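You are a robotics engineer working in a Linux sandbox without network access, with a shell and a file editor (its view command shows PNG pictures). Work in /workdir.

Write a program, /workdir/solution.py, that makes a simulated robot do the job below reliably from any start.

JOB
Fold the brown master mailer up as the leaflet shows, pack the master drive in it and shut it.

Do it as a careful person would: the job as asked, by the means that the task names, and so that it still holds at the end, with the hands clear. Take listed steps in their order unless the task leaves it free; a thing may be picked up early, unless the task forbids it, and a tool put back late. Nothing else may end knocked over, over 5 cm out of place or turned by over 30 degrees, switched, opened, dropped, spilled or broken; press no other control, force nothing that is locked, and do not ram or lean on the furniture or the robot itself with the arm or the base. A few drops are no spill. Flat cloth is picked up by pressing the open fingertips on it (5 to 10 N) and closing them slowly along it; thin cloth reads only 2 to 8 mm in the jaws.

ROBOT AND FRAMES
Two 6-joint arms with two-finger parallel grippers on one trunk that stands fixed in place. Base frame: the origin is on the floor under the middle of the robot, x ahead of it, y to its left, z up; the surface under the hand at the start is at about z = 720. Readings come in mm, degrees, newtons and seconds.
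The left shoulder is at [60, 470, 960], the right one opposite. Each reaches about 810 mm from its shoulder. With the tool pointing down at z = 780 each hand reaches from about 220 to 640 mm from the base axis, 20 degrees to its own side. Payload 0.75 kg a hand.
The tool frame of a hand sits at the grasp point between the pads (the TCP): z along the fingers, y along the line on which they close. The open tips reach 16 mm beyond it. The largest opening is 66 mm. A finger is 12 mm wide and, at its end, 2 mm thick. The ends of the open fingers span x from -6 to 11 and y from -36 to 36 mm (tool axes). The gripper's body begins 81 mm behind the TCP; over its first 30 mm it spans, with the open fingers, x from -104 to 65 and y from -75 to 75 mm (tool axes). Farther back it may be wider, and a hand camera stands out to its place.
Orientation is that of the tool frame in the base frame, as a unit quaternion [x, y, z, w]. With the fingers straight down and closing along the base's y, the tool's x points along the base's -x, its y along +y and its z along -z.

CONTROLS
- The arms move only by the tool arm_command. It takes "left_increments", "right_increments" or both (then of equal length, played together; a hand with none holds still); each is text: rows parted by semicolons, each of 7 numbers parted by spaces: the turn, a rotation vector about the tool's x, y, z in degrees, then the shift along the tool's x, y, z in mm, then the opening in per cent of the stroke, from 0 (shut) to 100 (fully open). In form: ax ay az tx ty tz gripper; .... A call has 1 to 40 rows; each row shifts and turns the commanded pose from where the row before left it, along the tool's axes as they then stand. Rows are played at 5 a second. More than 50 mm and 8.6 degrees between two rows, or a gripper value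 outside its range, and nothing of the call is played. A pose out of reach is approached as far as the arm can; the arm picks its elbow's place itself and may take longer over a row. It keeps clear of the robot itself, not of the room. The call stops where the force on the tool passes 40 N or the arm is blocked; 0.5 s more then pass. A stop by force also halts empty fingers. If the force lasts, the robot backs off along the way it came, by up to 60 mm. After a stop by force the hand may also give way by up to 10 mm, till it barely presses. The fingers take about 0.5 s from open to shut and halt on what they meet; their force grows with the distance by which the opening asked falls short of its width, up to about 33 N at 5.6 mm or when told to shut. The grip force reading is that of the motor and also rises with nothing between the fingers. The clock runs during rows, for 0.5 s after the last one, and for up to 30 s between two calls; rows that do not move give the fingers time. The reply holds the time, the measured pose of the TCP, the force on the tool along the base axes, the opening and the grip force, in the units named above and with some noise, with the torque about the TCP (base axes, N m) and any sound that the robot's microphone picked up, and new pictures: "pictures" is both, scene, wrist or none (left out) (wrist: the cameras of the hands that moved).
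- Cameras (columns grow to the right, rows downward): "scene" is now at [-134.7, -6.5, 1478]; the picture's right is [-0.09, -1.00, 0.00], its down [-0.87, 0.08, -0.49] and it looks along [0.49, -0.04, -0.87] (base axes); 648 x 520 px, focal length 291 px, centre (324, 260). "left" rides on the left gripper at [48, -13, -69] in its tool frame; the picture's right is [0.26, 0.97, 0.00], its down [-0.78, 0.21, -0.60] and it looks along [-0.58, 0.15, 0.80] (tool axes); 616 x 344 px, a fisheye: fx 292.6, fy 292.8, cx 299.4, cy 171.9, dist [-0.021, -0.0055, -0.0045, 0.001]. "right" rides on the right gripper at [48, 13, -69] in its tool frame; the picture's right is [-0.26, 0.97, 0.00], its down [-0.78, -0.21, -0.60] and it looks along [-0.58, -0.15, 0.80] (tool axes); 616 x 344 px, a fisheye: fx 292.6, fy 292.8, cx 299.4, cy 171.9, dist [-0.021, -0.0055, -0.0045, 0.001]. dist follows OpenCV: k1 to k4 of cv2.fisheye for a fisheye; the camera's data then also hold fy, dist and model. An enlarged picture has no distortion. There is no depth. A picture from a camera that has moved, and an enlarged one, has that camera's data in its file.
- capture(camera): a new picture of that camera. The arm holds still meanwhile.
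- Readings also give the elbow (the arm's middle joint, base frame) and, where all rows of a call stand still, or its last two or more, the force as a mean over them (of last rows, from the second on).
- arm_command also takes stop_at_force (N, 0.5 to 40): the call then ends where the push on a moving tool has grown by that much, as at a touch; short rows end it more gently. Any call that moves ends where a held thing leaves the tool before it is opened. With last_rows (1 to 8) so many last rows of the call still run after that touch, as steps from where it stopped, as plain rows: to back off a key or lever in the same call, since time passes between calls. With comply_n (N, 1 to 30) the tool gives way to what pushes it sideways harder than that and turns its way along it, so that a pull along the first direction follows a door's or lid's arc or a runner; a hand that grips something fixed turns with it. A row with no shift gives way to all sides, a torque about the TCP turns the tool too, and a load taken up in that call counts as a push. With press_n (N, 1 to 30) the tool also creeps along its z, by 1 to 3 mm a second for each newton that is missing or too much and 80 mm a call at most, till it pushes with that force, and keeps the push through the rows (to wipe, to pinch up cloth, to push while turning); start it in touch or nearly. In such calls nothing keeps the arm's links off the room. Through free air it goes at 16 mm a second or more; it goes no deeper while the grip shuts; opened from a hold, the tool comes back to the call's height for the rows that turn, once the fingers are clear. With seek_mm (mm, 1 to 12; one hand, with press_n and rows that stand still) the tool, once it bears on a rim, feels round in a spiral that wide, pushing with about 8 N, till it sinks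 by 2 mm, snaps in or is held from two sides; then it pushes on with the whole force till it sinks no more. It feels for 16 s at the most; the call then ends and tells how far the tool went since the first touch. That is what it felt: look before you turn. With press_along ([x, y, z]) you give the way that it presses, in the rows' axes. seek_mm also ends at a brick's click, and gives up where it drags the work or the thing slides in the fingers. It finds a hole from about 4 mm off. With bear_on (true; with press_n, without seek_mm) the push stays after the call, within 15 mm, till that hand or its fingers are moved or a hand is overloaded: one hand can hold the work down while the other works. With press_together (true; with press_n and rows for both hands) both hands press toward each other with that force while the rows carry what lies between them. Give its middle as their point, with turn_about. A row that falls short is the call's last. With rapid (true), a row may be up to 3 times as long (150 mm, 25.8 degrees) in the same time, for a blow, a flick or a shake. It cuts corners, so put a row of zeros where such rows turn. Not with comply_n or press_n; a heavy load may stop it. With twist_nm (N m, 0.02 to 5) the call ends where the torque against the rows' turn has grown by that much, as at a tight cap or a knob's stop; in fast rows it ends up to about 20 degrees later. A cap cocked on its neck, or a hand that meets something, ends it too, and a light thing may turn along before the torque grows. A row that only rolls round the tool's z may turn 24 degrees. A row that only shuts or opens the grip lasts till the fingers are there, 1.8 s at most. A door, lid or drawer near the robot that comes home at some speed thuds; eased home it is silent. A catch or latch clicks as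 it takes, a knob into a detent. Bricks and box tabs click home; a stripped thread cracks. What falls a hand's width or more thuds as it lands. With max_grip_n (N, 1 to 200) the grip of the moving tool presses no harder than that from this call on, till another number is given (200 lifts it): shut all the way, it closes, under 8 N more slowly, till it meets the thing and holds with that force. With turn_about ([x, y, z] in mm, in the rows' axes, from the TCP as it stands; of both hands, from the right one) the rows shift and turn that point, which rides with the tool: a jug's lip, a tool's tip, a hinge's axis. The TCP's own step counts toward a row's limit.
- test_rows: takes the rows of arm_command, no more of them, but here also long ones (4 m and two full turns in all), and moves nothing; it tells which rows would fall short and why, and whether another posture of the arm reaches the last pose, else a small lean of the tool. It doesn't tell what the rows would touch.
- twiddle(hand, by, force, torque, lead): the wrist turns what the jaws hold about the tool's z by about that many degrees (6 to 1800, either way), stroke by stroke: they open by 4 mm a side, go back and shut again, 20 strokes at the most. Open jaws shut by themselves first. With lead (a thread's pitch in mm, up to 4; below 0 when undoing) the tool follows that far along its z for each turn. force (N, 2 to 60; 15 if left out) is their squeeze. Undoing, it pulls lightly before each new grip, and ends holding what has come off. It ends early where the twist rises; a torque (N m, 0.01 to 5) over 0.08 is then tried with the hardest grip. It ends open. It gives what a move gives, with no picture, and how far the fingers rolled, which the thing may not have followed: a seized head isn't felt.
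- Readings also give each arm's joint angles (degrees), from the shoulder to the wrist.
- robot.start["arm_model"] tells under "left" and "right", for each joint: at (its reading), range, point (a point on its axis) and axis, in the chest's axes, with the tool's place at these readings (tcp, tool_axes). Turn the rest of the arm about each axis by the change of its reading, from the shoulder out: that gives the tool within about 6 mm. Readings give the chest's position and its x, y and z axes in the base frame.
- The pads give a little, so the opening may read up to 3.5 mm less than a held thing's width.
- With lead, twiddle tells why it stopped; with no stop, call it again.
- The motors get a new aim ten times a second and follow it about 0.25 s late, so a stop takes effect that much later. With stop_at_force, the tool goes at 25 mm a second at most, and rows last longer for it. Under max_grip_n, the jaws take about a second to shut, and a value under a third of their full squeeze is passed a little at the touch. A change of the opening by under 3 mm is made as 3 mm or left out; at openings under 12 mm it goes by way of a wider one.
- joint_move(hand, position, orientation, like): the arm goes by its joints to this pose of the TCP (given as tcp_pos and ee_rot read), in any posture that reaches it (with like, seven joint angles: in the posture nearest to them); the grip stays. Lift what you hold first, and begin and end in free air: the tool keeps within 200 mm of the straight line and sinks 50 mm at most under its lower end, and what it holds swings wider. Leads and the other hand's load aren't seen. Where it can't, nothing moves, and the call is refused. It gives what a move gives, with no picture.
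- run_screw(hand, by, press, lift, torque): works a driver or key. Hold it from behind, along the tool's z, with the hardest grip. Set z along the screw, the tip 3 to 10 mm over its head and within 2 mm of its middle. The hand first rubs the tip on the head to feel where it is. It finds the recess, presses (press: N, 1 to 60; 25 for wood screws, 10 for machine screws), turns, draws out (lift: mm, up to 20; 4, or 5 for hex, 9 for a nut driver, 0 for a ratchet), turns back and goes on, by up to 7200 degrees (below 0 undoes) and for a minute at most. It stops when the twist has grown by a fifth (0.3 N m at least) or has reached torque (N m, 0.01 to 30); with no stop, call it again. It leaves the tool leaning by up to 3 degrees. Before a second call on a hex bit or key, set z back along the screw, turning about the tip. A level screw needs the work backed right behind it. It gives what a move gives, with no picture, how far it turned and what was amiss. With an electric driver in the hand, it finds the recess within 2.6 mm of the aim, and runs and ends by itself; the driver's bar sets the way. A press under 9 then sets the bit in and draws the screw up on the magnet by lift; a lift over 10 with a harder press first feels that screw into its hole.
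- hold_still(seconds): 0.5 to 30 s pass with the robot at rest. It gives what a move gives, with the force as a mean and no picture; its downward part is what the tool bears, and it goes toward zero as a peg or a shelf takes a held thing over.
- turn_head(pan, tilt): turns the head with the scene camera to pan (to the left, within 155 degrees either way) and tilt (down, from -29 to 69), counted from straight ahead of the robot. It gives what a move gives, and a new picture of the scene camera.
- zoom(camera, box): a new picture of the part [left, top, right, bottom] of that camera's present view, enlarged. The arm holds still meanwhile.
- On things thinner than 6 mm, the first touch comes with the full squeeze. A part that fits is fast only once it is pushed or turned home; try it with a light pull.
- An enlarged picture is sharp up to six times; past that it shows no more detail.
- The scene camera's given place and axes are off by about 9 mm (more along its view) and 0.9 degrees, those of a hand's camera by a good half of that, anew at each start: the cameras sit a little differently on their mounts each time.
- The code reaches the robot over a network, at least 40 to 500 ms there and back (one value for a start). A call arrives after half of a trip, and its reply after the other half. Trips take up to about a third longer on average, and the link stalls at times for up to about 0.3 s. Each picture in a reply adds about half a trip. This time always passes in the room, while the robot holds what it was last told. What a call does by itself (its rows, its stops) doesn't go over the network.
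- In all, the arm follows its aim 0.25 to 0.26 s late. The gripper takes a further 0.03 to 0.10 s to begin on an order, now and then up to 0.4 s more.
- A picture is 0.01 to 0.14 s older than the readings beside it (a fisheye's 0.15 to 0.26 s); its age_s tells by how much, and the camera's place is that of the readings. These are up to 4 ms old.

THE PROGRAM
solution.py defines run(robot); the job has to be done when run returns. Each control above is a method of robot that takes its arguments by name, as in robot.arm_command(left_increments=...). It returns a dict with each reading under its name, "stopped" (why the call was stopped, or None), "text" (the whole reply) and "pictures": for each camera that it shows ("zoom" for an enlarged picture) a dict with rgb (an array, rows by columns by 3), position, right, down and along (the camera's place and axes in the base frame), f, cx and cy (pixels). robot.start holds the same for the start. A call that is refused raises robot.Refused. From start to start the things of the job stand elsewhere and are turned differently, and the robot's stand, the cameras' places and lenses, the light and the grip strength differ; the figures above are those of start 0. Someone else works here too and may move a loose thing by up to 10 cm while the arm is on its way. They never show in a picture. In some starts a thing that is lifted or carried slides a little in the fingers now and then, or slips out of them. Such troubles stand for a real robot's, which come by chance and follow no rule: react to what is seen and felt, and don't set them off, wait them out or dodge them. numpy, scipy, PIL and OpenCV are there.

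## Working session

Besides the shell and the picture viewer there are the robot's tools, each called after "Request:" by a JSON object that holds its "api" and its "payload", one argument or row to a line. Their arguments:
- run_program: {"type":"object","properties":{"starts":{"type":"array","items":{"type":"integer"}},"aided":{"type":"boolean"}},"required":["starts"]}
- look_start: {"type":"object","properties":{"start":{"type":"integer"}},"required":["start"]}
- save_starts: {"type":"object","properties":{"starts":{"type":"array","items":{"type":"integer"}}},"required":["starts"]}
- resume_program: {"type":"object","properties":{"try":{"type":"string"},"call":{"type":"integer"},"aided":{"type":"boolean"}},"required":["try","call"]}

Start 0 reads:
time: 0.0
left_tcp_pos: [345.4, 69.5, 1027.2]
left_ee_rot: [0.003, 1.0, 0.007, -0.005]
left_wrist_force: [1.3, -0.3, -0.2]
left_wrist_torque: [0.01, 0.0, -0.01]
left_opening: 65.9
left_grasp_force: 0.0
left_joint angles: [54.5, 28.8, 0.0, 54.9, 0.0, 97.3, 54.2]
left_elbow: [174.3, 309.8, 1194.0]
right_tcp_pos: [375.2, -182.1, 982.8]
right_ee_rot: [-0.002, 1.0, -0.005, -0.005]
right_wrist_force: [-0.9, 0.8, 0.9]
right_wrist_torque: [0.0, -0.02, -0.02]
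right_opening: 65.9
right_grasp_force: 0.0
right_joint angles: [42.4, 14.9, 0.0, 85.1, 0.0, 80.9, 42.2]
right_elbow: [159.0, -379.0, 1234.8]
chest position: [0.1, 0.1, 960.2]
chest axes: [[1.0, -0.0004, 0.0], [0.0004, 1.0, 0.0], [0.0, 0.0, 1.0]]
head pan, tilt: [-5.2, 60.3]
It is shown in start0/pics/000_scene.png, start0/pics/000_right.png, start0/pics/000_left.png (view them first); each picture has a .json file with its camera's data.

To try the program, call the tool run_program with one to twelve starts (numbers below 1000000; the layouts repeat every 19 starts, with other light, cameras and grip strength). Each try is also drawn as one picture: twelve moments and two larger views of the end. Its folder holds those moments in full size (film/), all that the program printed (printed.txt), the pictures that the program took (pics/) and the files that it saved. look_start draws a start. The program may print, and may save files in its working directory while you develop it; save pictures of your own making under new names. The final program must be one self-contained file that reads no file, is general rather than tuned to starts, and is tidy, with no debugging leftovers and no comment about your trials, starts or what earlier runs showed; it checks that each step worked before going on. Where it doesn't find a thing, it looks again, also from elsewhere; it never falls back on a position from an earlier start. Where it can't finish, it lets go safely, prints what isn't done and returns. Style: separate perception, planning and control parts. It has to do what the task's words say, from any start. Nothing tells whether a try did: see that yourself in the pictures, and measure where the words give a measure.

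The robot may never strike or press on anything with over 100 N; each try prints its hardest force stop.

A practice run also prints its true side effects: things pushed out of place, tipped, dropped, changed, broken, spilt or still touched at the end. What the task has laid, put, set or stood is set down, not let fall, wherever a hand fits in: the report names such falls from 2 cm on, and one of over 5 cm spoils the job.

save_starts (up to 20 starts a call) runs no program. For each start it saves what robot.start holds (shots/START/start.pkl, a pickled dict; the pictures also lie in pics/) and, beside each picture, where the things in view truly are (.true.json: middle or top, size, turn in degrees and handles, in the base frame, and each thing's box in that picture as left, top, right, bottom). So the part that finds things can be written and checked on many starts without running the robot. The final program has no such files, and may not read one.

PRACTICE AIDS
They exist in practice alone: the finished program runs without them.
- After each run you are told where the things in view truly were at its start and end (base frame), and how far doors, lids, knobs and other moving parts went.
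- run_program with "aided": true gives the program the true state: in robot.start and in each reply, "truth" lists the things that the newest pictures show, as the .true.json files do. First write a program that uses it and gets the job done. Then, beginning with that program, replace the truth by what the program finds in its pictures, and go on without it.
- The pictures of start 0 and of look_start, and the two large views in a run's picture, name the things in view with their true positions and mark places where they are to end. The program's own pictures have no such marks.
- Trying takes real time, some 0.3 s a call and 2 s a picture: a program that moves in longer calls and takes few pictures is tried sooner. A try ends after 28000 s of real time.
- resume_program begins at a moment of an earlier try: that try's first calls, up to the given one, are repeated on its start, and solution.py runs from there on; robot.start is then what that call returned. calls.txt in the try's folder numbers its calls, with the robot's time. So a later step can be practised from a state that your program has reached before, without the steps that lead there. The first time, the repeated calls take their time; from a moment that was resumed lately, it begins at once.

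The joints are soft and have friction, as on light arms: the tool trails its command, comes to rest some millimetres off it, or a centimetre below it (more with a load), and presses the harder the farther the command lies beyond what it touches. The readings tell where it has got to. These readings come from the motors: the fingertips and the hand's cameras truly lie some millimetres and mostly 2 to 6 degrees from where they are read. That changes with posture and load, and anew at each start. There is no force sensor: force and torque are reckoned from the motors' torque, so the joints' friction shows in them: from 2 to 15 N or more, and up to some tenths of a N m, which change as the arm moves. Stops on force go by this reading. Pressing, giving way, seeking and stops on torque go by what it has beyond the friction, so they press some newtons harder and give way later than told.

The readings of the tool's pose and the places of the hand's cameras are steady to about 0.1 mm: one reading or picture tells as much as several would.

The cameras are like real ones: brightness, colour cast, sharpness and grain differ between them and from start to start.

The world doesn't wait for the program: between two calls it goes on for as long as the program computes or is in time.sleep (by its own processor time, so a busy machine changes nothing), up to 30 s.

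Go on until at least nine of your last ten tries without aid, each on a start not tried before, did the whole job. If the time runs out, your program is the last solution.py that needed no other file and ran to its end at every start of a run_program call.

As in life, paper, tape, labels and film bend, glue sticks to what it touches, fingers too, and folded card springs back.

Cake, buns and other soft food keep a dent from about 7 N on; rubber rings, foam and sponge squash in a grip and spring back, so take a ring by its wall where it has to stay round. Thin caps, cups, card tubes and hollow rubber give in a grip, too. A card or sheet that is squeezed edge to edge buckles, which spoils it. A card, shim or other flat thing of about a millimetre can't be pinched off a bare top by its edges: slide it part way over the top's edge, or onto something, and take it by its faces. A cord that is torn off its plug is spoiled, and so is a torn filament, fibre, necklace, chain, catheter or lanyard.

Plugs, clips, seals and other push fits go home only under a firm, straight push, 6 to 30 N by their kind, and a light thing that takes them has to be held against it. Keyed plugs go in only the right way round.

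```bash
cd /workdir; ls -laR . | head -50; cat start0/pics/*.json; nproc; free -g; python3 -V
```

```text
.:
total 16
drwxr-xr-x  4 agent agent 4096 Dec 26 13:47 .
drwxr-xr-x 22 root  root  4096 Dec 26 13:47 ..
drwxr-xr-x  2 agent agent 4096 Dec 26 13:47 pics
drwxr-xr-x  3 agent agent 4096 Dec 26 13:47 start0

./pics:
total 8
drwxr-xr-x 2 agent agent 4096 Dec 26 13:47 .
drwxr-xr-x 4 agent agent 4096 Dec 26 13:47 ..

./start0:
total 12
drwxr-xr-x 3 agent agent 4096 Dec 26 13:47 .
drwxr-xr-x 4 agent agent 4096 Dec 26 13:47 ..
drwxr-xr-x 2 agent agent 4096 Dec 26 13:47 pics

./start0/pics:
total 1156
drwxr-xr-x 2 agent agent   4096 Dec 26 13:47 .
drwxr-xr-x 3 agent agent   4096 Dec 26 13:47 ..
-rw-r--r-- 1 agent agent    271 Jan  1  1970 000_left.json
-rw-r--r-- 1 agent agent 308267 Jan  1  1970 000_left.png
-rw-r--r-- 1 agent agent    275 Jan  1  1970 000_right.json
-rw-r--r-- 1 agent agent 310748 Jan  1  1970 000_right.png
-rw-r--r-- 1 agent agent    195 Jan  1  1970 000_scene.json
-rw-r--r-- 1 agent agent 540433 Jan  1  1970 000_scene.png
{"position": [298.6, 57.0, 1096.6], "right": [-0.2497, 0.9682, 0.0166], "down": [0.7834, 0.1919, 0.5911], "along": [0.5691, 0.1606, -0.8064], "f": 292.6, "cx": 299.4, "cy": 171.9, "fy": 292.8, "dist": [-0.021, -0.0055, -0.0045, 0.001], "model": "fisheye", "age_s": 0.226}{"position": [327.8, -169.2, 1052.9], "right": [0.2536, 0.9672, -0.0128], "down": [0.7828, -0.1974, 0.5903], "along": [0.5683, -0.1598, -0.8071], "f": 292.6, "cx": 299.4, "cy": 171.9, "fy": 292.8, "dist": [-0.021, -0.0055, -0.0045, 0.001], "model": "fisheye", "age_s": 0.214}{"position": [-134.7, -6.5, 1478.0], "right": [-0.0904, -0.9959, 0.0], "down": [-0.8653, 0.0785, -0.495], "along": [0.493, -0.0447, -0.8689], "f": 290.8, "cx": 324.0, "cy": 260.0, "age_s": 0.037}2
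               total        used        free      shared  buff/cache   available
Mem:               3           0           3           0           0           3
Swap:              0           0           0
Python 3.13.15
```

View /workdir/start0/pics/000_scene.png

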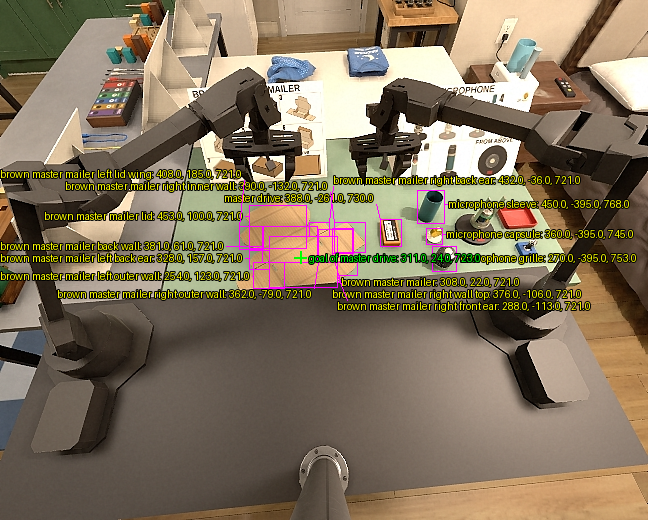

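View /workdir/start0/pics/000_right.png

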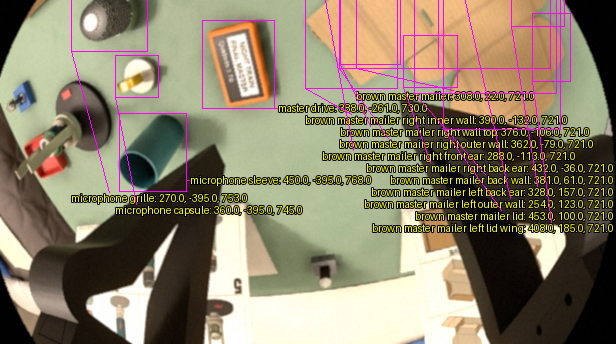

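View /workdir/start0/pics/000_left.png

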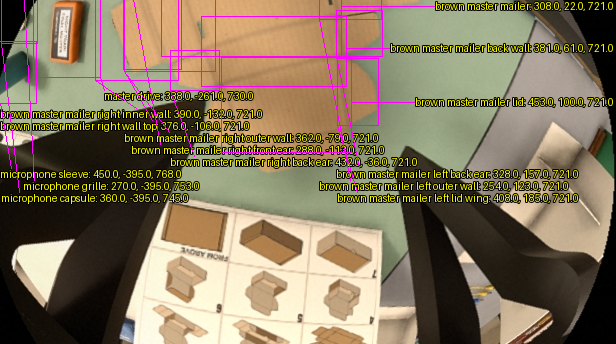

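Request:
{"api": "save_starts", "payload": {
  "starts": [0,1,2,3,4,5,6,7,8,9,10,11,12,13,14,15,16,17,18]
}}

```text
shots/0: start.pkl, pics/000_scene.true.json, pics/000_right.true.json, pics/000_left.true.json
shots/1: start.pkl, pics/000_scene.true.json, pics/000_right.true.json, pics/000_left.true.json
shots/2: start.pkl, pics/000_scene.true.json, pics/000_right.true.json, pics/000_left.true.json
shots/3: start.pkl, pics/000_scene.true.json, pics/000_right.true.json, pics/000_left.true.json
shots/4: start.pkl, pics/000_scene.true.json, pics/000_right.true.json, pics/000_left.true.json
shots/5: start.pkl, pics/000_scene.true.json, pics/000_right.true.json, pics/000_left.true.json
shots/6: start.pkl, pics/000_scene.true.json, pics/000_right.true.json, pics/000_left.true.json
shots/7: start.pkl, pics/000_scene.true.json, pics/000_right.true.json, pics/000_left.true.json
shots/8: start.pkl, pics/000_scene.true.json, pics/000_right.true.json, pics/000_left.true.json
shots/9: start.pkl, pics/000_scene.true.json, pics/000_right.true.json, pics/000_left.true.json
shots/10: start.pkl, pics/000_scene.true.json, pics/000_right.true.json, pics/000_left.true.json
shots/11: start.pkl, pics/000_scene.true.json, pics/000_right.true.json, pics/000_left.true.json
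shots/12: start.pkl, pics/000_scene.true.json, pics/000_right.true.json, pics/000_left.true.json
shots/13: start.pkl, pics/000_scene.true.json, pics/000_right.true.json, pics/000_left.true.json
shots/14: start.pkl, pics/000_scene.true.json, pics/000_right.true.json, pics/000_left.true.json
shots/15: start.pkl, pics/000_scene.true.json, pics/000_right.true.json, pics/000_left.true.json
shots/16: start.pkl, pics/000_scene.true.json, pics/000_right.true.json, pics/000_left.true.json
shots/17: start.pkl, pics/000_scene.true.json, pics/000_right.true.json, pics/000_left.true.json
shots/18: start.pkl, pics/000_scene.true.json, pics/000_right.true.json, pics/000_left.true.json
```

```bash
cd /workdir; ls -R shots/0; cat shots/0/pics/000_scene.true.json; echo; cat shots/0/pics/000_left.true.json; python3 -c "
import pickle
d=pickle.load(open('shots/0/start.pkl','rb'))
for k,v in d.items():
    if k=='pictures':
        for c,p in v.items(): print(c,{a:(b if a!='rgb' else b.shape) for a,b in p.items()})
    else: print(k,':',v)
"; pip list 2>/dev/null
```

```text
shots/0:
pics
start.pkl

shots/0/pics:
000_left.json
000_left.png
000_left.true.json
000_right.json
000_right.png
000_right.true.json
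000_scene.json
000_scene.png
000_scene.true.json
{"time_s": 0.0, "things": [{"name": "brown master mailer", "centre": [308.0, 22.0, 721.0], "size": [176.0, 113.0, 3.0], "yaw": -62.0, "tilt": 0, "foot_top_z": [720.0, 723.0], "box": [269, 236, 337, 287]}, {"name": "master drive", "centre": [388.0, -261.0, 730.0], "size": [96.0, 54.0, 21.0], "yaw": -3.0, "tilt": 0, "foot_top_z": [720.0, 741.0], "box": [380, 219, 401, 246]}, {"name": "brown master mailer inside", "top": [311.0, 24.0, 723.0], "size": [132.0, 86.0], "yaw": -62.0}, {"name": "brown master mailer right inner wall", "centre": [390.0, -132.0, 721.0], "handles": [[399.0, -148.0, 721.0]], "moves": "turns", "axis": [-0.88, -0.47, 0.0], "pivot": [378.0, -109.0, 721.0], "now": 0.0, "shut_open": [90.0, 0.0], "box": [334, 222, 365, 252]}, {"name": "brown master mailer right wall top", "centre": [376.0, -106.0, 721.0], "moves": "turns", "axis": [-0.88, -0.47, 0.0], "pivot": [375.0, -103.0, 721.0], "now": 0.0, "shut_open": [90.0, 0.0], "box": [332, 228, 353, 253]}, {"name": "brown master mailer right outer wall", "centre": [362.0, -79.0, 721.0], "moves": "turns", "axis": [-0.88, -0.47, 0.0], "pivot": [350.0, -56.0, 721.0], "now": -0.0, "shut_open": [90.0, 0.0], "box": [318, 229, 352, 262]}, {"name": "brown master mailer right front ear", "centre": [288.0, -113.0, 721.0], "handles": [[301.0, -129.0, 721.0]], "moves": "turns", "axis": [-0.88, -0.47, 0.0], "pivot": [274.0, -93.0, 721.0], "now": -0.0, "shut_open": [90.0, 0.0], "box": [337, 256, 357, 275]}, {"name": "brown master mailer right back ear", "centre": [432.0, -36.0, 721.0], "handles": [[438.0, -55.0, 721.0]], "moves": "turns", "axis": [-0.88, -0.47, 0.0], "pivot": [422.0, -13.0, 721.0], "now": 0.0, "shut_open": [90.0, 0.0], "box": [309, 222, 329, 236]}, {"name": "brown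 master mailer back wall", "centre": [381.0, 61.0, 721.0], "moves": "turns", "axis": [0.47, -0.88, 0.0], "pivot": [358.0, 49.0, 721.0], "now": -0.0, "shut_open": [90.0, 0.0], "box": [262, 226, 317, 262]}, {"name": "microphone sleeve", "centre": [450.0, -395.0, 768.0], "size": [54.0, 54.0, 96.0], "yaw": -90.0, "tilt": 0, "foot_top_z": [720.0, 816.0], "box": [417, 190, 444, 223]}, {"name": "brown master mailer left back ear", "centre": [328.0, 157.0, 721.0], "handles": [[315.0, 173.0, 721.0]], "moves": "turns", "axis": [0.88, 0.47, 0.0], "pivot": [342.0, 136.0, 721.0], "now": 0.0, "shut_open": [90.0, 0.0], "box": [249, 250, 269, 269]}, {"name": "brown master mailer left outer wall", "centre": [254.0, 123.0, 721.0], "moves": "turns", "axis": [0.88, 0.47, 0.0], "pivot": [266.0, 100.0, 721.0], "now": -0.0, "shut_open": [90.0, 0.0], "box": [253, 262, 284, 288]}, {"name": "microphone grille", "centre": [270.0, -395.0, 753.0], "size": [54.0, 54.0, 67.0], "yaw": -90.0, "tilt": 0, "foot_top_z": [720.0, 787.0], "box": [432, 246, 456, 271]}, {"name": "brown master mailer lid", "centre": [453.0, 100.0, 721.0], "moves": "turns", "axis": [0.47, -0.88, 0.0], "pivot": [404.0, 74.0, 721.0], "now": -0.0, "shut_open": [90.0, 0.0], "box": [249, 205, 306, 248]}, {"name": "microphone capsule", "centre": [360.0, -395.0, 745.0], "size": [47.0, 47.0, 50.0], "yaw": -90.0, "tilt": 0, "foot_top_z": [720.0, 770.0], "box": [426, 228, 442, 244]}, {"name": "brown master mailer left lid wing", "centre": [408.0, 185.0, 721.0], "handles": [[411.0, 206.0, 721.0]], "moves": "turns", "axis": [0.88, 0.47, 0.0], "pivot": [415.0, 167.0, 721.0], "now": 0.0, "shut_open": [90.0, 0.0], "box": [239, 226, 263, 249]}]}
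{"time_s": 0.0, "things": [{"name": "brown master mailer", "centre": [308.0, 22.0, 721.0], "size": [176.0, 113.0, 3.0], "yaw": -62.0, "tilt": 0, "foot_top_z": [720.0, 723.0], "box": [161, -68, 341, 56]}, {"name": "master drive", "centre": [388.0, -261.0, 730.0], "size": [96.0, 54.0, 21.0], "yaw": -3.0, "tilt": 0, "foot_top_z": [720.0, 741.0], "box": [33, -18, 100, 77]}, {"name": "brown master mailer inside", "top": [311.0, 24.0, 723.0], "size": [132.0, 86.0], "yaw": -62.0}, {"name": "brown master mailer right inner wall", "centre": [390.0, -132.0, 721.0], "handles": [[399.0, -148.0, 721.0]], "moves": "turns", "axis": [-0.88, -0.47, 0.0], "pivot": [378.0, -109.0, 721.0], "now": 0.0, "shut_open": [90.0, 0.0], "box": [95, -16, 178, 80]}, {"name": "brown master mailer right wall top", "centre": [376.0, -106.0, 721.0], "moves": "turns", "axis": [-0.88, -0.47, 0.0], "pivot": [375.0, -103.0, 721.0], "now": 0.0, "shut_open": [90.0, 0.0], "box": [123, -18, 181, 69]}, {"name": "brown master mailer right outer wall", "centre": [362.0, -79.0, 721.0], "moves": "turns", "axis": [-0.88, -0.47, 0.0], "pivot": [350.0, -56.0, 721.0], "now": -0.0, "shut_open": [90.0, 0.0], "box": [124, -35, 215, 71]}, {"name": "brown master mailer right front ear", "centre": [288.0, -113.0, 721.0], "handles": [[301.0, -129.0, 721.0]], "moves": "turns", "axis": [-0.88, -0.47, 0.0], "pivot": [274.0, -93.0, 721.0], "now": -0.0, "shut_open": [90.0, 0.0], "box": [131, -66, 190, -12]}, {"name": "brown master mailer right back ear", "centre": [432.0, -36.0, 721.0], "handles": [[438.0, -55.0, 721.0]], "moves": "turns", "axis": [-0.88, -0.47, 0.0], "pivot": [422.0, -13.0, 721.0], "now": 0.0, "shut_open": [90.0, 0.0], "box": [170, 50, 219, 90]}, {"name": "brown master mailer back wall", "centre": [381.0, 61.0, 721.0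], "moves": "turns", "axis": [0.47, -0.88, 0.0], "pivot": [358.0, 49.0, 721.0], "now": -0.0, "shut_open": [90.0, 0.0], "box": [201, 16, 346, 86]}, {"name": "microphone sleeve", "centre": [450.0, -395.0, 768.0], "size": [54.0, 54.0, 96.0], "yaw": -90.0, "tilt": 0, "foot_top_z": [720.0, 816.0], "box": [-13, 41, 36, 103]}, {"name": "brown master mailer left back ear", "centre": [328.0, 157.0, 721.0], "handles": [[315.0, 173.0, 721.0]], "moves": "turns", "axis": [0.88, 0.47, 0.0], "pivot": [342.0, 136.0, 721.0], "now": 0.0, "shut_open": [90.0, 0.0], "box": [336, 10, 382, 56]}, {"name": "brown master mailer left outer wall", "centre": [254.0, 123.0, 721.0], "moves": "turns", "axis": [0.88, 0.47, 0.0], "pivot": [266.0, 100.0, 721.0], "now": -0.0, "shut_open": [90.0, 0.0], "box": [319, -77, 381, 19]}, {"name": "microphone grille", "centre": [270.0, -395.0, 753.0], "size": [54.0, 54.0, 67.0], "yaw": -90.0, "tilt": 0, "foot_top_z": [720.0, 787.0], "box": [23, -47, 45, -15]}, {"name": "brown master mailer lid", "centre": [453.0, 100.0, 721.0], "moves": "turns", "axis": [0.47, -0.88, 0.0], "pivot": [404.0, 74.0, 721.0], "now": -0.0, "shut_open": [90.0, 0.0], "box": [221, 57, 351, 152]}, {"name": "microphone capsule", "centre": [360.0, -395.0, 745.0], "size": [47.0, 47.0, 50.0], "yaw": -90.0, "tilt": 0, "foot_top_z": [720.0, 770.0], "box": [1, -7, 37, 43]}, {"name": "brown master mailer left lid wing", "centre": [408.0, 185.0, 721.0], "handles": [[411.0, 206.0, 721.0]], "moves": "turns", "axis": [0.88, 0.47, 0.0], "pivot": [415.0, 167.0, 721.0], "now": 0.0, "shut_open": [90.0, 0.0], "box": [337, 58, 378, 125]}]}stopped : None
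text : time: 0.0
left_tcp_pos: [345.4, 69.5, 1027.2]
left_ee_rot: [0.003, 1.0, 0.007, -0.005]
left_wrist_force: [1.3, -0.3, -0.2]
left_wrist_torque: [0.01, 0.0, -0.01]
left_opening: 65.9
left_grasp_force: 0.0
left_joint angles: [54.5, 28.8, 0.0, 54.9, 0.0, 97.3, 54.2]
left_elbow: [174.3, 309.8, 1194.0]
right_tcp_pos: [375.2, -182.1, 982.8]
right_ee_rot: [-0.002, 1.0, -0.005, -0.005]
right_wrist_force: [-0.9, 0.8, 0.9]
right_wrist_torque: [0.0, -0.02, -0.02]
right_opening: 65.9
right_grasp_force: 0.0
right_joint angles: [42.4, 14.9, 0.0, 85.1, 0.0, 80.9, 42.2]
right_elbow: [159.0, -379.0, 1234.8]
chest position: [0.1, 0.1, 960.2]
chest axes: [[1.0, -0.0004, 0.0], [0.0004, 1.0, 0.0], [0.0, 0.0, 1.0]]
head pan, tilt: [-5.2, 60.3]
time : 0.0
left_tcp_pos : [345.4, 69.5, 1027.2]
left_ee_rot : [0.003, 1.0, 0.007, -0.005]
left_wrist_force : [1.3, -0.3, -0.2]
left_wrist_torque : [0.01, 0.0, -0.01]
left_opening : 65.9
left_grasp_force : 0.0
left_joint angles : [54.5, 28.8, 0.0, 54.9, 0.0, 97.3, 54.2]
left_elbow : [174.3, 309.8, 1194.0]
right_tcp_pos : [375.2, -182.1, 982.8]
right_ee_rot : [-0.002, 1.0, -0.005, -0.005]
right_wrist_force : [-0.9, 0.8, 0.9]
right_wrist_torque : [0.0, -0.02, -0.02]
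right_opening : 65.9
right_grasp_force : 0.0
right_joint angles : [42.4, 14.9, 0.0, 85.1, 0.0, 80.9, 42.2]
right_elbow : [159.0, -379.0, 1234.8]
chest position : [0.1, 0.1, 960.2]
chest axes : [[1.0, -0.0004, 0.0], [0.0004, 1.0, 0.0], [0.0, 0.0, 1.0]]
head pan, tilt : [-5.2, 60.3]
scene {'position': array([-134.7,   -6.5, 1478. ]), 'right': array([-0.0904, -0.9959,  0.    ]), 'down': array([-0.8653,  0.0785, -0.495 ]), 'along': array([ 0.493 , -0.0447, -0.8689]), 'f': 290.8, 'cx': 324.0, 'cy': 260.0, 'age_s': 0.037, 'rgb': (520, 648, 3)}
right {'position': array([ 327.8, -169.2, 1052.9]), 'right': array([ 0.2536,  0.9672, -0.0128]), 'down': array([ 0.7828, -0.1974,  0.5903]), 'along': array([ 0.5683, -0.1598, -0.8071]), 'f': 292.6, 'cx': 299.4, 'cy': 171.9, 'fy': 292.8, 'dist': array([-0.021 , -0.0055, -0.0045,  0.001 ]), 'model': 'fisheye', 'age_s': 0.214, 'rgb': (344, 616, 3)}
left {'position': array([ 298.6,   57. , 1096.6]), 'right': array([-0.2497,  0.9682,  0.0166]), 'down': array([0.7834, 0.1919, 0.5911]), 'along': array([ 0.5691,  0.1606, -0.8064]), 'f': 292.6, 'cx': 299.4, 'cy': 171.9, 'fy': 292.8, 'dist': array([-0.021 , -0.0055, -0.0045,  0.001 ]), 'model': 'fisheye', 'age_s': 0.226, 'rgb': (344, 616, 3)}
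arm_model : {'left': {'at': [54.5, 28.85, 0.0, 54.86, 0.02, 97.31, 54.19], 'range': [[-175.0, 175.0], [-104.0, 70.0], [0.0, 0.0], [2.0, 178.0], [-175.0, 175.0], [-105.0, 126.0], [-175.0, 175.0]], 'point': [[60.0, 470.0, -48.0], [60.0, 470.0, 0.0], [60.0, 470.0, 0.0], [174.3, 309.7, 234.0], [289.8, 147.9, 256.0], [347.5, 66.9, 266.9], [346.4, 68.4, 162.2]], 'axis': [[0.0, 0.0, -1.0], [0.8141, 0.5807, 0.0], [0.0, 0.0, 0.0], [0.8141, 0.5807, 0.0], [-0.5772, 0.8092, -0.1096], [0.8141, 0.5807, -0.0004], [0.0106, -0.0142, 0.9998]], 'slides': [False, False, False, False, False, False, False], 'tcp': [345.4, 69.8, 67.2], 'tool_axes': [[-0.9999, 0.0046, 0.0099], [0.0048, 0.9999, 0.0142], [-0.0098, 0.0142, -0.9999]]}, 'right': {'at': [42.44, 14.89, 0.0, 85.07, -0.03, 80.92, 42.17], 'range': [[-175.0, 175.0], [-104.0, 70.0], [0.0, 0.0], [2.0, 178.0], [-175.0, 175.0], [-105.0, 126.0], [-175.0, 175.0]], 'point': [[60.0, -470.0, -48.1], [60.0, -470.0, 0.0], [60.0, -470.0, 0.0], [159.4, -379.1, 274.6], [304.7, -246.2, 240.0], [377.4, -179.7, 222.8], [376.3, -180.9, 118.0]], 'axis': [[0.0, 0.0, 1.0], [-0.6748, 0.738, 0.0], [0.0, 0.0, 0.0], [-0.6748, 0.738, 0.0], [0.7269, 0.6647, -0.1729], [-0.6749, 0.7379, -0.0006], [-0.0109, -0.0107, -0.9999]], 'slides': [False, False, False, False, False, False, False], 'tcp': [375.3, -181.9, 23.0], 'tool_axes': [[-0.9999, -0.004, 0.0101], [-0.0041, 0.9999, -0.0107], [-0.0101, -0.0107, -0.9999]]}}
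```

```bash
cd /workdir; python3 -c "
import json,glob
for s in range(19):
    th={}
    for c in ['scene','left','right']:
        for t in json.load(open(f'shots/{s}/pics/000_{c}.true.json'))['things']:
            th[t['name']]=t
    m=th.get('brown master mailer'); d=th.get('master drive')
    print(s, m and (m['centre'],m['size'],m['yaw']), d and (d['centre'],d['size'],d['yaw']), [k for k in th if 'mailer' not in k and 'drive' not in k], th.get('brown master mailer inside',{}).get('size'))
names=set()
for f in glob.glob('shots/*/pics/*.true.json'):
    for t in json.load(open(f))['things']: names.add(t['name'])
print(sorted(names))
"
python3 -c "
from PIL import Image
import pickle
ims=[Image.fromarray(pickle.load(open(f'/workdir/shots/{s}/start.pkl','rb'))['pictures']['scene']['rgb']) for s in range(19)]
for k in range(0,19,6):
    W=Image.new('RGB',(648*3,520*2))
    for i,im in enumerate(ims[k:k+6]): W.paste(im,((i%3)*648,(i//3)*520))
    W.save(f'/workdir/pics/m{k}.png')
"; python3 -c "import cv2,scipy,numpy;print(cv2.__version__,scipy.__version__,numpy.__version__)"; python3 -c "import mujoco"; python3 -c "import matplotlib"
```

```text
0 ([308.0, 22.0, 721.0], [176.0, 113.0, 3.0], -62.0) ([388.0, -261.0, 730.0], [96.0, 54.0, 21.0], -3.0) ['microphone sleeve', 'microphone grille', 'microphone capsule'] [132.0, 86.0]
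1 ([373.0, 126.0, 721.0], [176.0, 113.0, 3.0], -123.0) ([246.0, -168.0, 730.0], [96.0, 54.0, 21.0], 122.0) [] [132.0, 86.0]
2 ([319.0, 124.0, 721.0], [176.0, 113.0, 3.0], -61.0) ([305.0, -241.0, 730.0], [96.0, 54.0, 21.0], 24.0) [] [132.0, 86.0]
3 ([303.0, 135.0, 721.0], [176.0, 113.0, 3.0], -63.0) ([293.0, -152.0, 730.0], [96.0, 54.0, 21.0], -99.0) [] [132.0, 86.0]
4 ([293.0, 35.0, 721.0], [176.0, 113.0, 3.0], -111.0) ([366.0, -249.0, 730.0], [96.0, 54.0, 21.0], 8.0) ['microphone sleeve'] [132.0, 86.0]
5 ([351.0, -3.0, 721.0], [176.0, 113.0, 3.0], -66.0) ([392.0, -247.0, 730.0], [96.0, 54.0, 21.0], 13.0) ['microphone sleeve'] [132.0, 86.0]
6 ([278.0, 118.0, 721.0], [176.0, 113.0, 3.0], -83.0) ([467.0, -90.0, 730.0], [96.0, 54.0, 21.0], 107.0) [] [132.0, 86.0]
7 ([345.0, 90.0, 721.0], [176.0, 113.0, 3.0], -125.0) ([491.0, -219.0, 730.0], [96.0, 54.0, 21.0], -123.0) [] [132.0, 86.0]
8 ([368.0, 140.0, 721.0], [176.0, 113.0, 3.0], -66.0) ([410.0, -192.0, 730.0], [96.0, 54.0, 21.0], -6.0) ['microphone grille', 'microphone sleeve', 'microphone capsule'] [132.0, 86.0]
9 ([283.0, 114.0, 721.0], [176.0, 113.0, 3.0], -130.0) ([472.0, -147.0, 730.0], [96.0, 54.0, 21.0], -13.0) ['microphone sleeve', 'microphone capsule'] [132.0, 86.0]
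10 ([304.0, 232.0, 721.0], [176.0, 113.0, 3.0], -86.0) ([319.0, -111.0, 730.0], [96.0, 54.0, 21.0], -27.0) ['microphone grille'] [132.0, 86.0]
11 ([286.0, 143.0, 721.0], [176.0, 113.0, 3.0], -82.0) ([261.0, -158.0, 730.0], [96.0, 54.0, 21.0], -126.0) [] [132.0, 86.0]
12 ([315.0, 104.0, 721.0], [176.0, 113.0, 3.0], -88.0) ([510.0, -174.0, 730.0], [96.0, 54.0, 21.0], -57.0) [] [132.0, 86.0]
13 ([279.0, 140.0, 721.0], [176.0, 113.0, 3.0], -82.0) ([510.0, -91.0, 730.0], [96.0, 54.0, 21.0], -94.0) ['red scrap tray', 'valve holder', 'valve microphone chassis', 'microphone sleeve', 'microphone capsule'] [132.0, 86.0]
14 ([320.0, -19.0, 721.0], [176.0, 113.0, 3.0], -83.0) ([306.0, -287.0, 730.0], [96.0, 54.0, 21.0], -85.0) ['microphone grille', 'microphone sleeve', 'microphone capsule'] [132.0, 86.0]
15 ([290.0, 245.0, 721.0], [176.0, 113.0, 3.0], -53.0) ([440.0, 25.0, 730.0], [96.0, 54.0, 21.0], 52.0) ['red scrap tray', 'valve holder', 'valve microphone chassis', 'microphone leaflet'] [132.0, 86.0]
16 ([307.0, 159.0, 721.0], [176.0, 113.0, 3.0], -63.0) ([294.0, -136.0, 730.0], [96.0, 54.0, 21.0], -26.0) ['microphone sleeve'] [132.0, 86.0]
17 ([249.0, 205.0, 721.0], [176.0, 113.0, 3.0], -124.0) ([384.0, -76.0, 730.0], [96.0, 54.0, 21.0], -141.0) [] [132.0, 86.0]
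18 ([339.0, 217.0, 721.0], [176.0, 113.0, 3.0], -109.0) ([331.0, -109.0, 730.0], [96.0, 54.0, 21.0], -55.0) [] [132.0, 86.0]
['brown master mailer', 'brown master mailer back wall', 'brown master mailer front wall', 'brown master mailer inside', 'brown master mailer left back ear', 'brown master mailer left front ear', 'brown master mailer left inner wall', 'brown master mailer left lid wing', 'brown master mailer left outer wall', 'brown master mailer left wall top', 'brown master mailer lid', 'brown master mailer right back ear', 'brown master mailer right front ear', 'brown master mailer right inner wall', 'brown master mailer right lid wing', 'brown master mailer right outer wall', 'brown master mailer right wall top', 'brown master mailer tuck flap', 'master drive', 'microphone capsule', 'microphone grille', 'microphone leaflet', 'microphone sleeve', 'red scrap tray', 'valve holder', 'valve microphone chassis']
4.12.0 1.16.1 2.3.5Traceback (most recent call last):
  File "<string>", line 1, in <module>
    import matplotlib
ModuleNotFoundError: No module named 'matplotlib'
```

View /workdir/pics/m0.png

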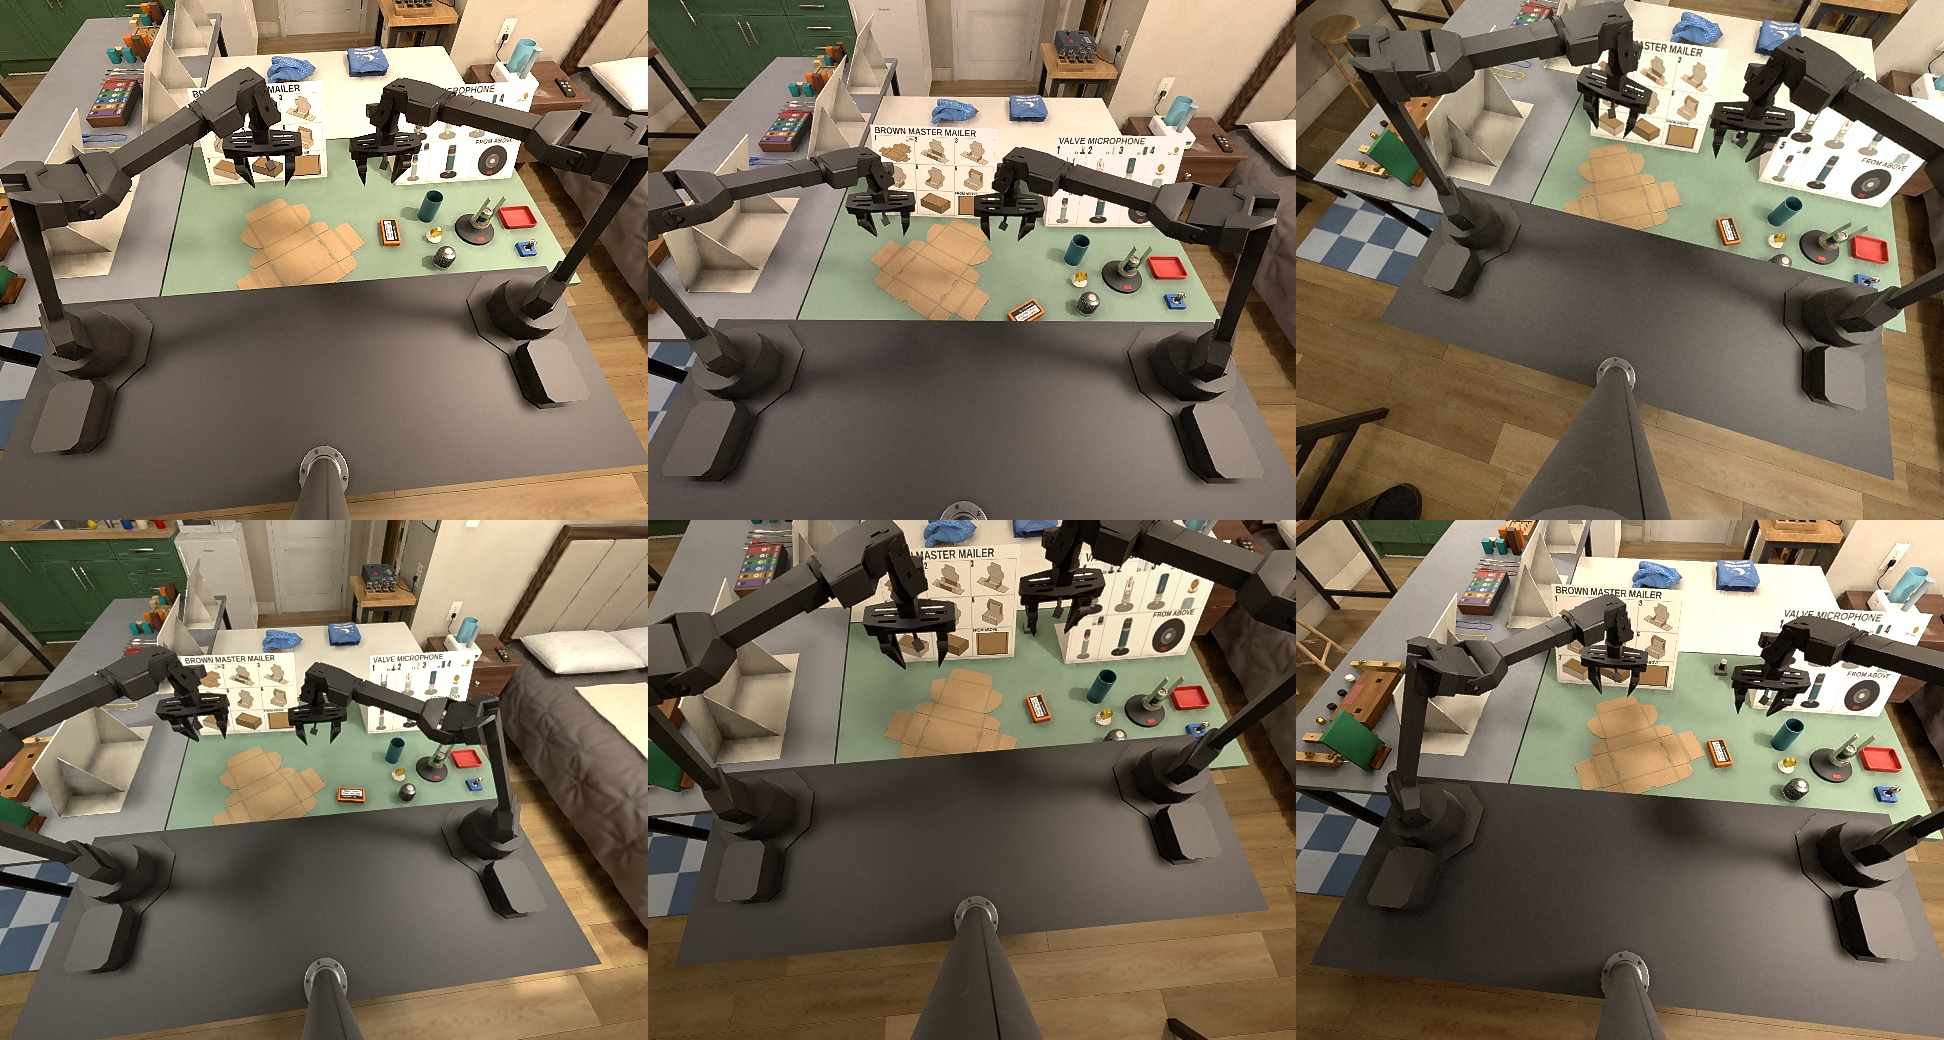

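```bash
cd /workdir; cat > solution.py <<'E'
import numpy as np
from scipy.spatial.transform import Rotation as Rot
from PIL import Image
def run(robot):
    s=robot.start
    r=robot.joint_move(hand='left',position=[300,380,1000],orientation=[0,1,0,0])
    print(r['text'])
    r=robot.joint_move(hand='right',position=[300,-380,1000],orientation=[0,1,0,0])
    r=robot.capture(camera='scene')
    print(r['text'])
    r=robot.zoom(camera='scene',box=[180,70,340,190])
    print({k:v for k,v in r['pictures']['zoom'].items() if k!='rgb'})
    r=robot.zoom(camera='scene',box=[200,100,270,150])
    r=robot.zoom(camera='scene',box=[260,100,330,150])
    r=robot.zoom(camera='scene',box=[200,135,270,185])
    r=robot.zoom(camera='scene',box=[260,135,330,185])
    r=robot.zoom(camera='scene',box=[225,185,385,300])
    r=robot.joint_move(hand='left',position=[420,130,900],orientation=[0,1,0,0])
    r=robot.capture(camera='left')
    r=robot.joint_move(hand='left',position=[250,60,900],orientation=[0,1,0,0])
    r=robot.capture(camera='left')
    r=robot.capture(camera='scene')
E
```

```text
(no output)
```

Request:
{"api": "run_program", "payload": {
  "starts": [0],
  "aided": true
}}

```text
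start 0: the program ran to its end; ended at 10 s after 14 calls; force stops 0; side effects: none; picture: runs/002_start0/film.png
truly, at the start (base frame, mm): brown master mailer middle [308.0, 22.0, 721.0], turned -62.0 degrees; master drive middle [388.0, -261.0, 730.0], turned -3.0 degrees; brown master mailer inside top [311.0, 24.0, 723.0], turned -62.0 degrees; brown master mailer right inner wall middle [390.0, -132.0, 721.0], turned to 0.0 degrees (shut 90.0, open 0.0); brown master mailer right wall top middle [376.0, -106.0, 721.0], turned to 0.0 degrees (shut 90.0, open 0.0); brown master mailer right outer wall middle [362.0, -79.0, 721.0], turned to -0.0 degrees (shut 90.0, open 0.0); brown master mailer right front ear middle [288.0, -113.0, 721.0], turned to -0.0 degrees (shut 90.0, open 0.0); brown master mailer right back ear middle [432.0, -36.0, 721.0], turned to 0.0 degrees (shut 90.0, open 0.0); brown master mailer back wall middle [381.0, 61.0, 721.0], turned to -0.0 degrees (shut 90.0, open 0.0); microphone sleeve middle [450.0, -395.0, 768.0], turned -90.0 degrees; brown master mailer left back ear middle [328.0, 157.0, 721.0], turned to 0.0 degrees (shut 90.0, open 0.0); brown master mailer left outer wall middle [254.0, 123.0, 721.0], turned to -0.0 degrees (shut 90.0, open 0.0); microphone grille middle [270.0, -395.0, 753.0], turned -90.0 degrees; brown master mailer lid middle [453.0, 100.0, 721.0], turned to -0.0 degrees (shut 90.0, open 0.0); microphone capsule middle [360.0, -395.0, 745.0], turned -90.0 degrees; brown master mailer left lid wing middle [408.0, 185.0, 721.0], turned to 0.0 degrees (shut 90.0, open 0.0)
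truly, at the end (base frame, mm): brown master mailer middle [308.0, 22.0, 721.0], turned -62.0 degrees; master drive middle [388.0, -261.0, 730.0], turned -3.0 degrees; brown master mailer inside top [311.0, 24.0, 723.0], turned -62.0 degrees; brown master mailer left outer wall middle [254.0, 123.0, 721.0], turned to -0.0 degrees (shut 90.0, open 0.0); brown master mailer left front ear middle [184.0, 80.0, 721.0], turned to -0.0 degrees (shut 90.0, open 0.0); brown master mailer front wall middle [235.0, -17.0, 721.0], turned to 0.0 degrees (shut 90.0, open 0.0); brown master mailer left wall top middle [239.0, 149.0, 721.0], turned to 0.0 degrees (shut 90.0, open 0.0); brown master mailer left inner wall middle [226.0, 175.0, 721.0], turned to 0.0 degrees (shut 90.0, open 0.0); brown master mailer left back ear middle [328.0, 157.0, 721.0], turned to 0.0 degrees (shut 90.0, open 0.0); brown master mailer back wall middle [381.0, 61.0, 721.0], turned to -0.0 degrees (shut 90.0, open 0.0); microphone grille middle [270.0, -395.0, 753.0], turned -90.0 degrees; brown master mailer right front ear middle [288.0, -113.0, 721.0], turned to -0.0 degrees (shut 90.0, open 0.0); brown master mailer right outer wall middle [362.0, -79.0, 721.0], turned to -0.0 degrees (shut 90.0, open 0.0); brown master mailer left lid wing middle [408.0, 185.0, 721.0], turned to 0.0 degrees (shut 90.0, open 0.0); brown master mailer lid middle [453.0, 100.0, 721.0], turned to -0.0 degrees (shut 90.0, open 0.0); brown master mailer right back ear middle [432.0, -36.0, 721.0], turned to 0.0 degrees (shut 90.0, open 0.0)
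truly, parts that move: brown master mailer right inner wall turns from 90 (shut) to 0 (open) degrees: 0 at the start, 0 to 0 on the way, 0 at the end; brown master mailer right wall top turns from 90 (shut) to 0 (open) degrees: 0 at the start, 0 to 0 on the way, 0 at the end; brown master mailer right outer wall turns from 90 (shut) to 0 (open) degrees: -0 at the start, -0 to -0 on the way, -0 at the end; brown master mailer right front ear turns from 90 (shut) to 0 (open) degrees: -0 at the start, -0 to -0 on the way, -0 at the end; brown master mailer right back ear turns from 90 (shut) to 0 (open) degrees: 0 at the start, 0 to 0 on the way, 0 at the end; brown master mailer back wall turns from 90 (shut) to 0 (open) degrees: -0 at the start, -0 to -0 on the way, -0 at the end; brown master mailer left back ear turns from 90 (shut) to 0 (open) degrees: 0 at the start, 0 to 0 on the way, 0 at the end; brown master mailer left outer wall turns from 90 (shut) to 0 (open) degrees: -0 at the start, -0 to -0 on the way, -0 at the end
time: 2.1
left_tcp_pos: [299.6, 378.5, 995.4]
left_ee_rot: [0.001, 1.0, 0.004, -0.01]
left_wrist_force: [3.6, -1.6, 1.3]
left_wrist_torque: [0.02, 0.12, 0.02]
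left_opening: 65.9
left_grasp_force: 0.1
left_joint angles: [20.9, -17.0, 0.0, 120.3, 0.1, 78.0, 20.7]
left_elbow: [30.9, 481.1, 1263.9]
right_tcp_pos: [375.4, -181.8, 982.7]
right_ee_rot: [-0.002, 1.0, -0.005, -0.004]
right_wrist_force: [0.7, 1.9, 1.3]
right_wrist_torque: [-0.07, 0.05, 0.01]
right_opening: 65.9
right_grasp_force: 0.0
right_joint angles: [42.5, 14.9, 0.0, 85.1, 0.0, 80.8, 42.2]
right_elbow: [159.0, -379.0, 1234.8]
chest position: [0.1, 0.1, 960.2]
chest axes: [[1.0, 0.0, 0.0], [0.0, 1.0, 0.0], [0.0, 0.0, 1.0]]
head pan, tilt: [-5.2, 60.3]
taken
{'position': array([-134.7,   -6.5, 1478. ]), 'right': array([-0.09  , -0.9959,  0.    ]), 'down': array([-0.8654,  0.0782, -0.495 ]), 'along': array([ 0.493 , -0.0445, -0.8689]), 'f': 1177.7, 'cx': 583.2, 'cy': 786.5, 'age_s': 0.037}
```

```bash
cd /workdir; ls -R runs/002_start0; cat runs/002_start0/calls.txt
```

```text
runs/002_start0:
calls.txt
film
film.png
pics
printed.txt
solution.py

runs/002_start0/film:
00_0s.png
01_0s.png
02_4s.png
03_4s.png
04_4s.png
05_9s.png
06_9s.png
07_10s.png
08_10s.png
09_10s.png
10_10s.png
11_10s.png

runs/002_start0/pics:
000_left.json
000_left.png
000_right.json
000_right.png
000_scene.json
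000_scene.png
003_scene.json
003_scene.png
004_zoom.json
004_zoom.png
005_zoom.json
005_zoom.png
006_zoom.json
006_zoom.png
007_zoom.json
007_zoom.png
008_zoom.json
008_zoom.png
009_zoom.json
009_zoom.png
011_left.json
011_left.png
014_left.json
014_left.png
015_scene.json
015_scene.png
1 2.1 s joint_move
2 3.7 s joint_move
3 3.9 s capture
4 4.2 s zoom
5 4.5 s zoom
6 4.8 s zoom
7 5.1 s zoom
8 5.4 s zoom
9 5.7 s zoom
10 7.7 s joint_move
11 7.9 s capture
12 9.3 s joint_move
13 9.5 s capture
14 9.8 s capture
```

View /workdir/runs/002_start0/film.png

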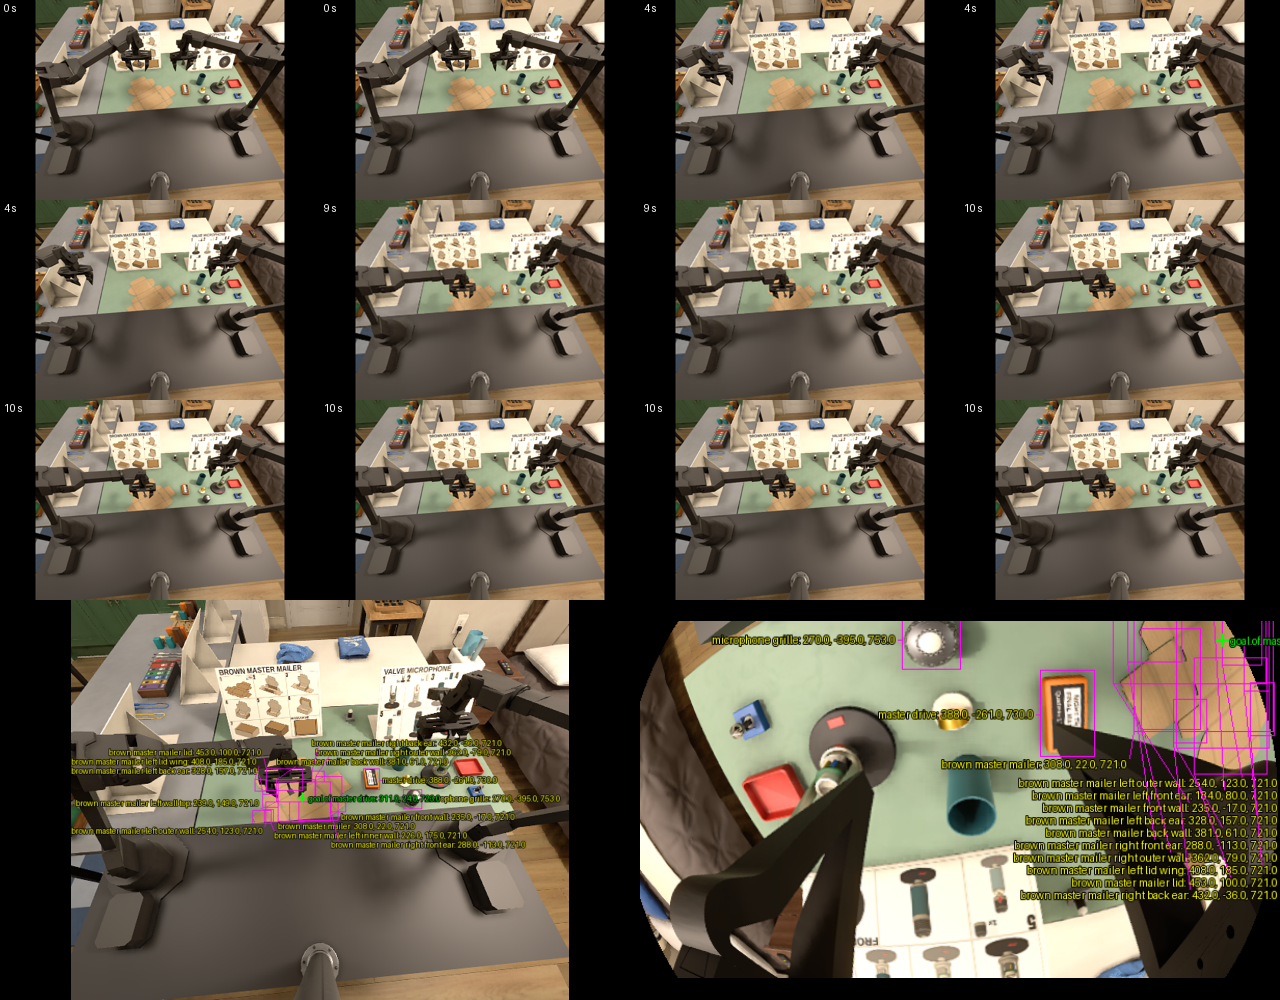

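View /workdir/runs/002_start0/pics/004_zoom.png

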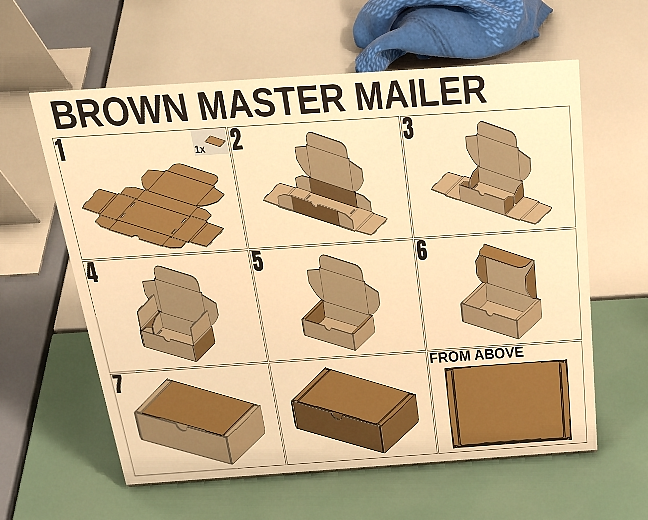

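View /workdir/runs/002_start0/pics/009_zoom.png

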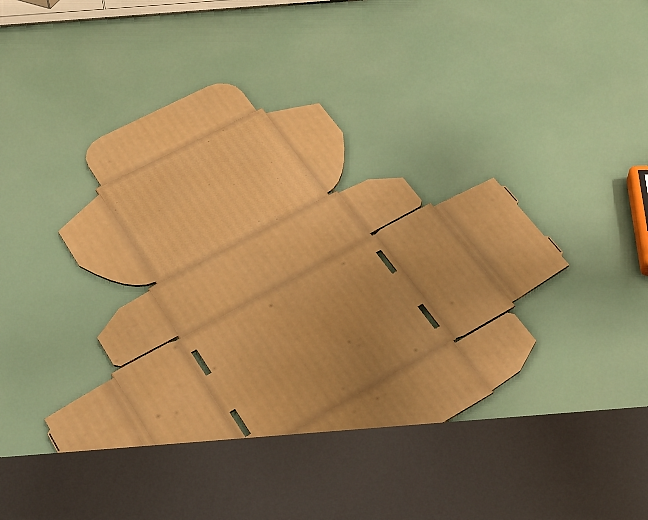

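View /workdir/runs/002_start0/pics/014_left.png

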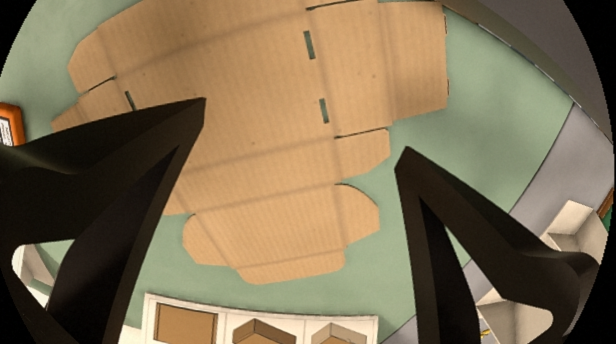

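View /workdir/runs/002_start0/pics/011_left.png

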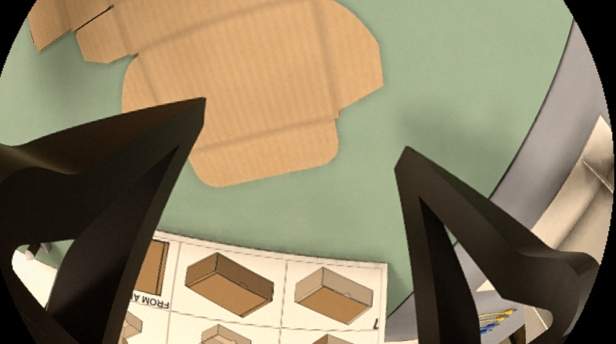

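```bash
cd /workdir; python3 -c "
from PIL import Image
ims=[Image.open(f'runs/002_start0/pics/00{i}_zoom.png') for i in (5,6,7,8)]
print([i.size for i in ims])
W=Image.new('RGB',(648*2,470*2))
for i,im in enumerate(ims): W.paste(im,((i%2)*648,(i//2)*470))
W.save('pics/leaf.png')"; cat runs/002_start0/pics/005_zoom.json
```

```text
[(648, 520), (648, 520), (648, 520), (648, 520)]
{"position": [-134.7, -6.5, 1478.0], "right": [-0.09, -0.9959, 0.0], "down": [-0.8654, 0.0782, -0.495], "along": [0.493, -0.0445, -0.8689], "f": 2691.9, "cx": 1147.9, "cy": 1509.7, "age_s": 0.049}
```

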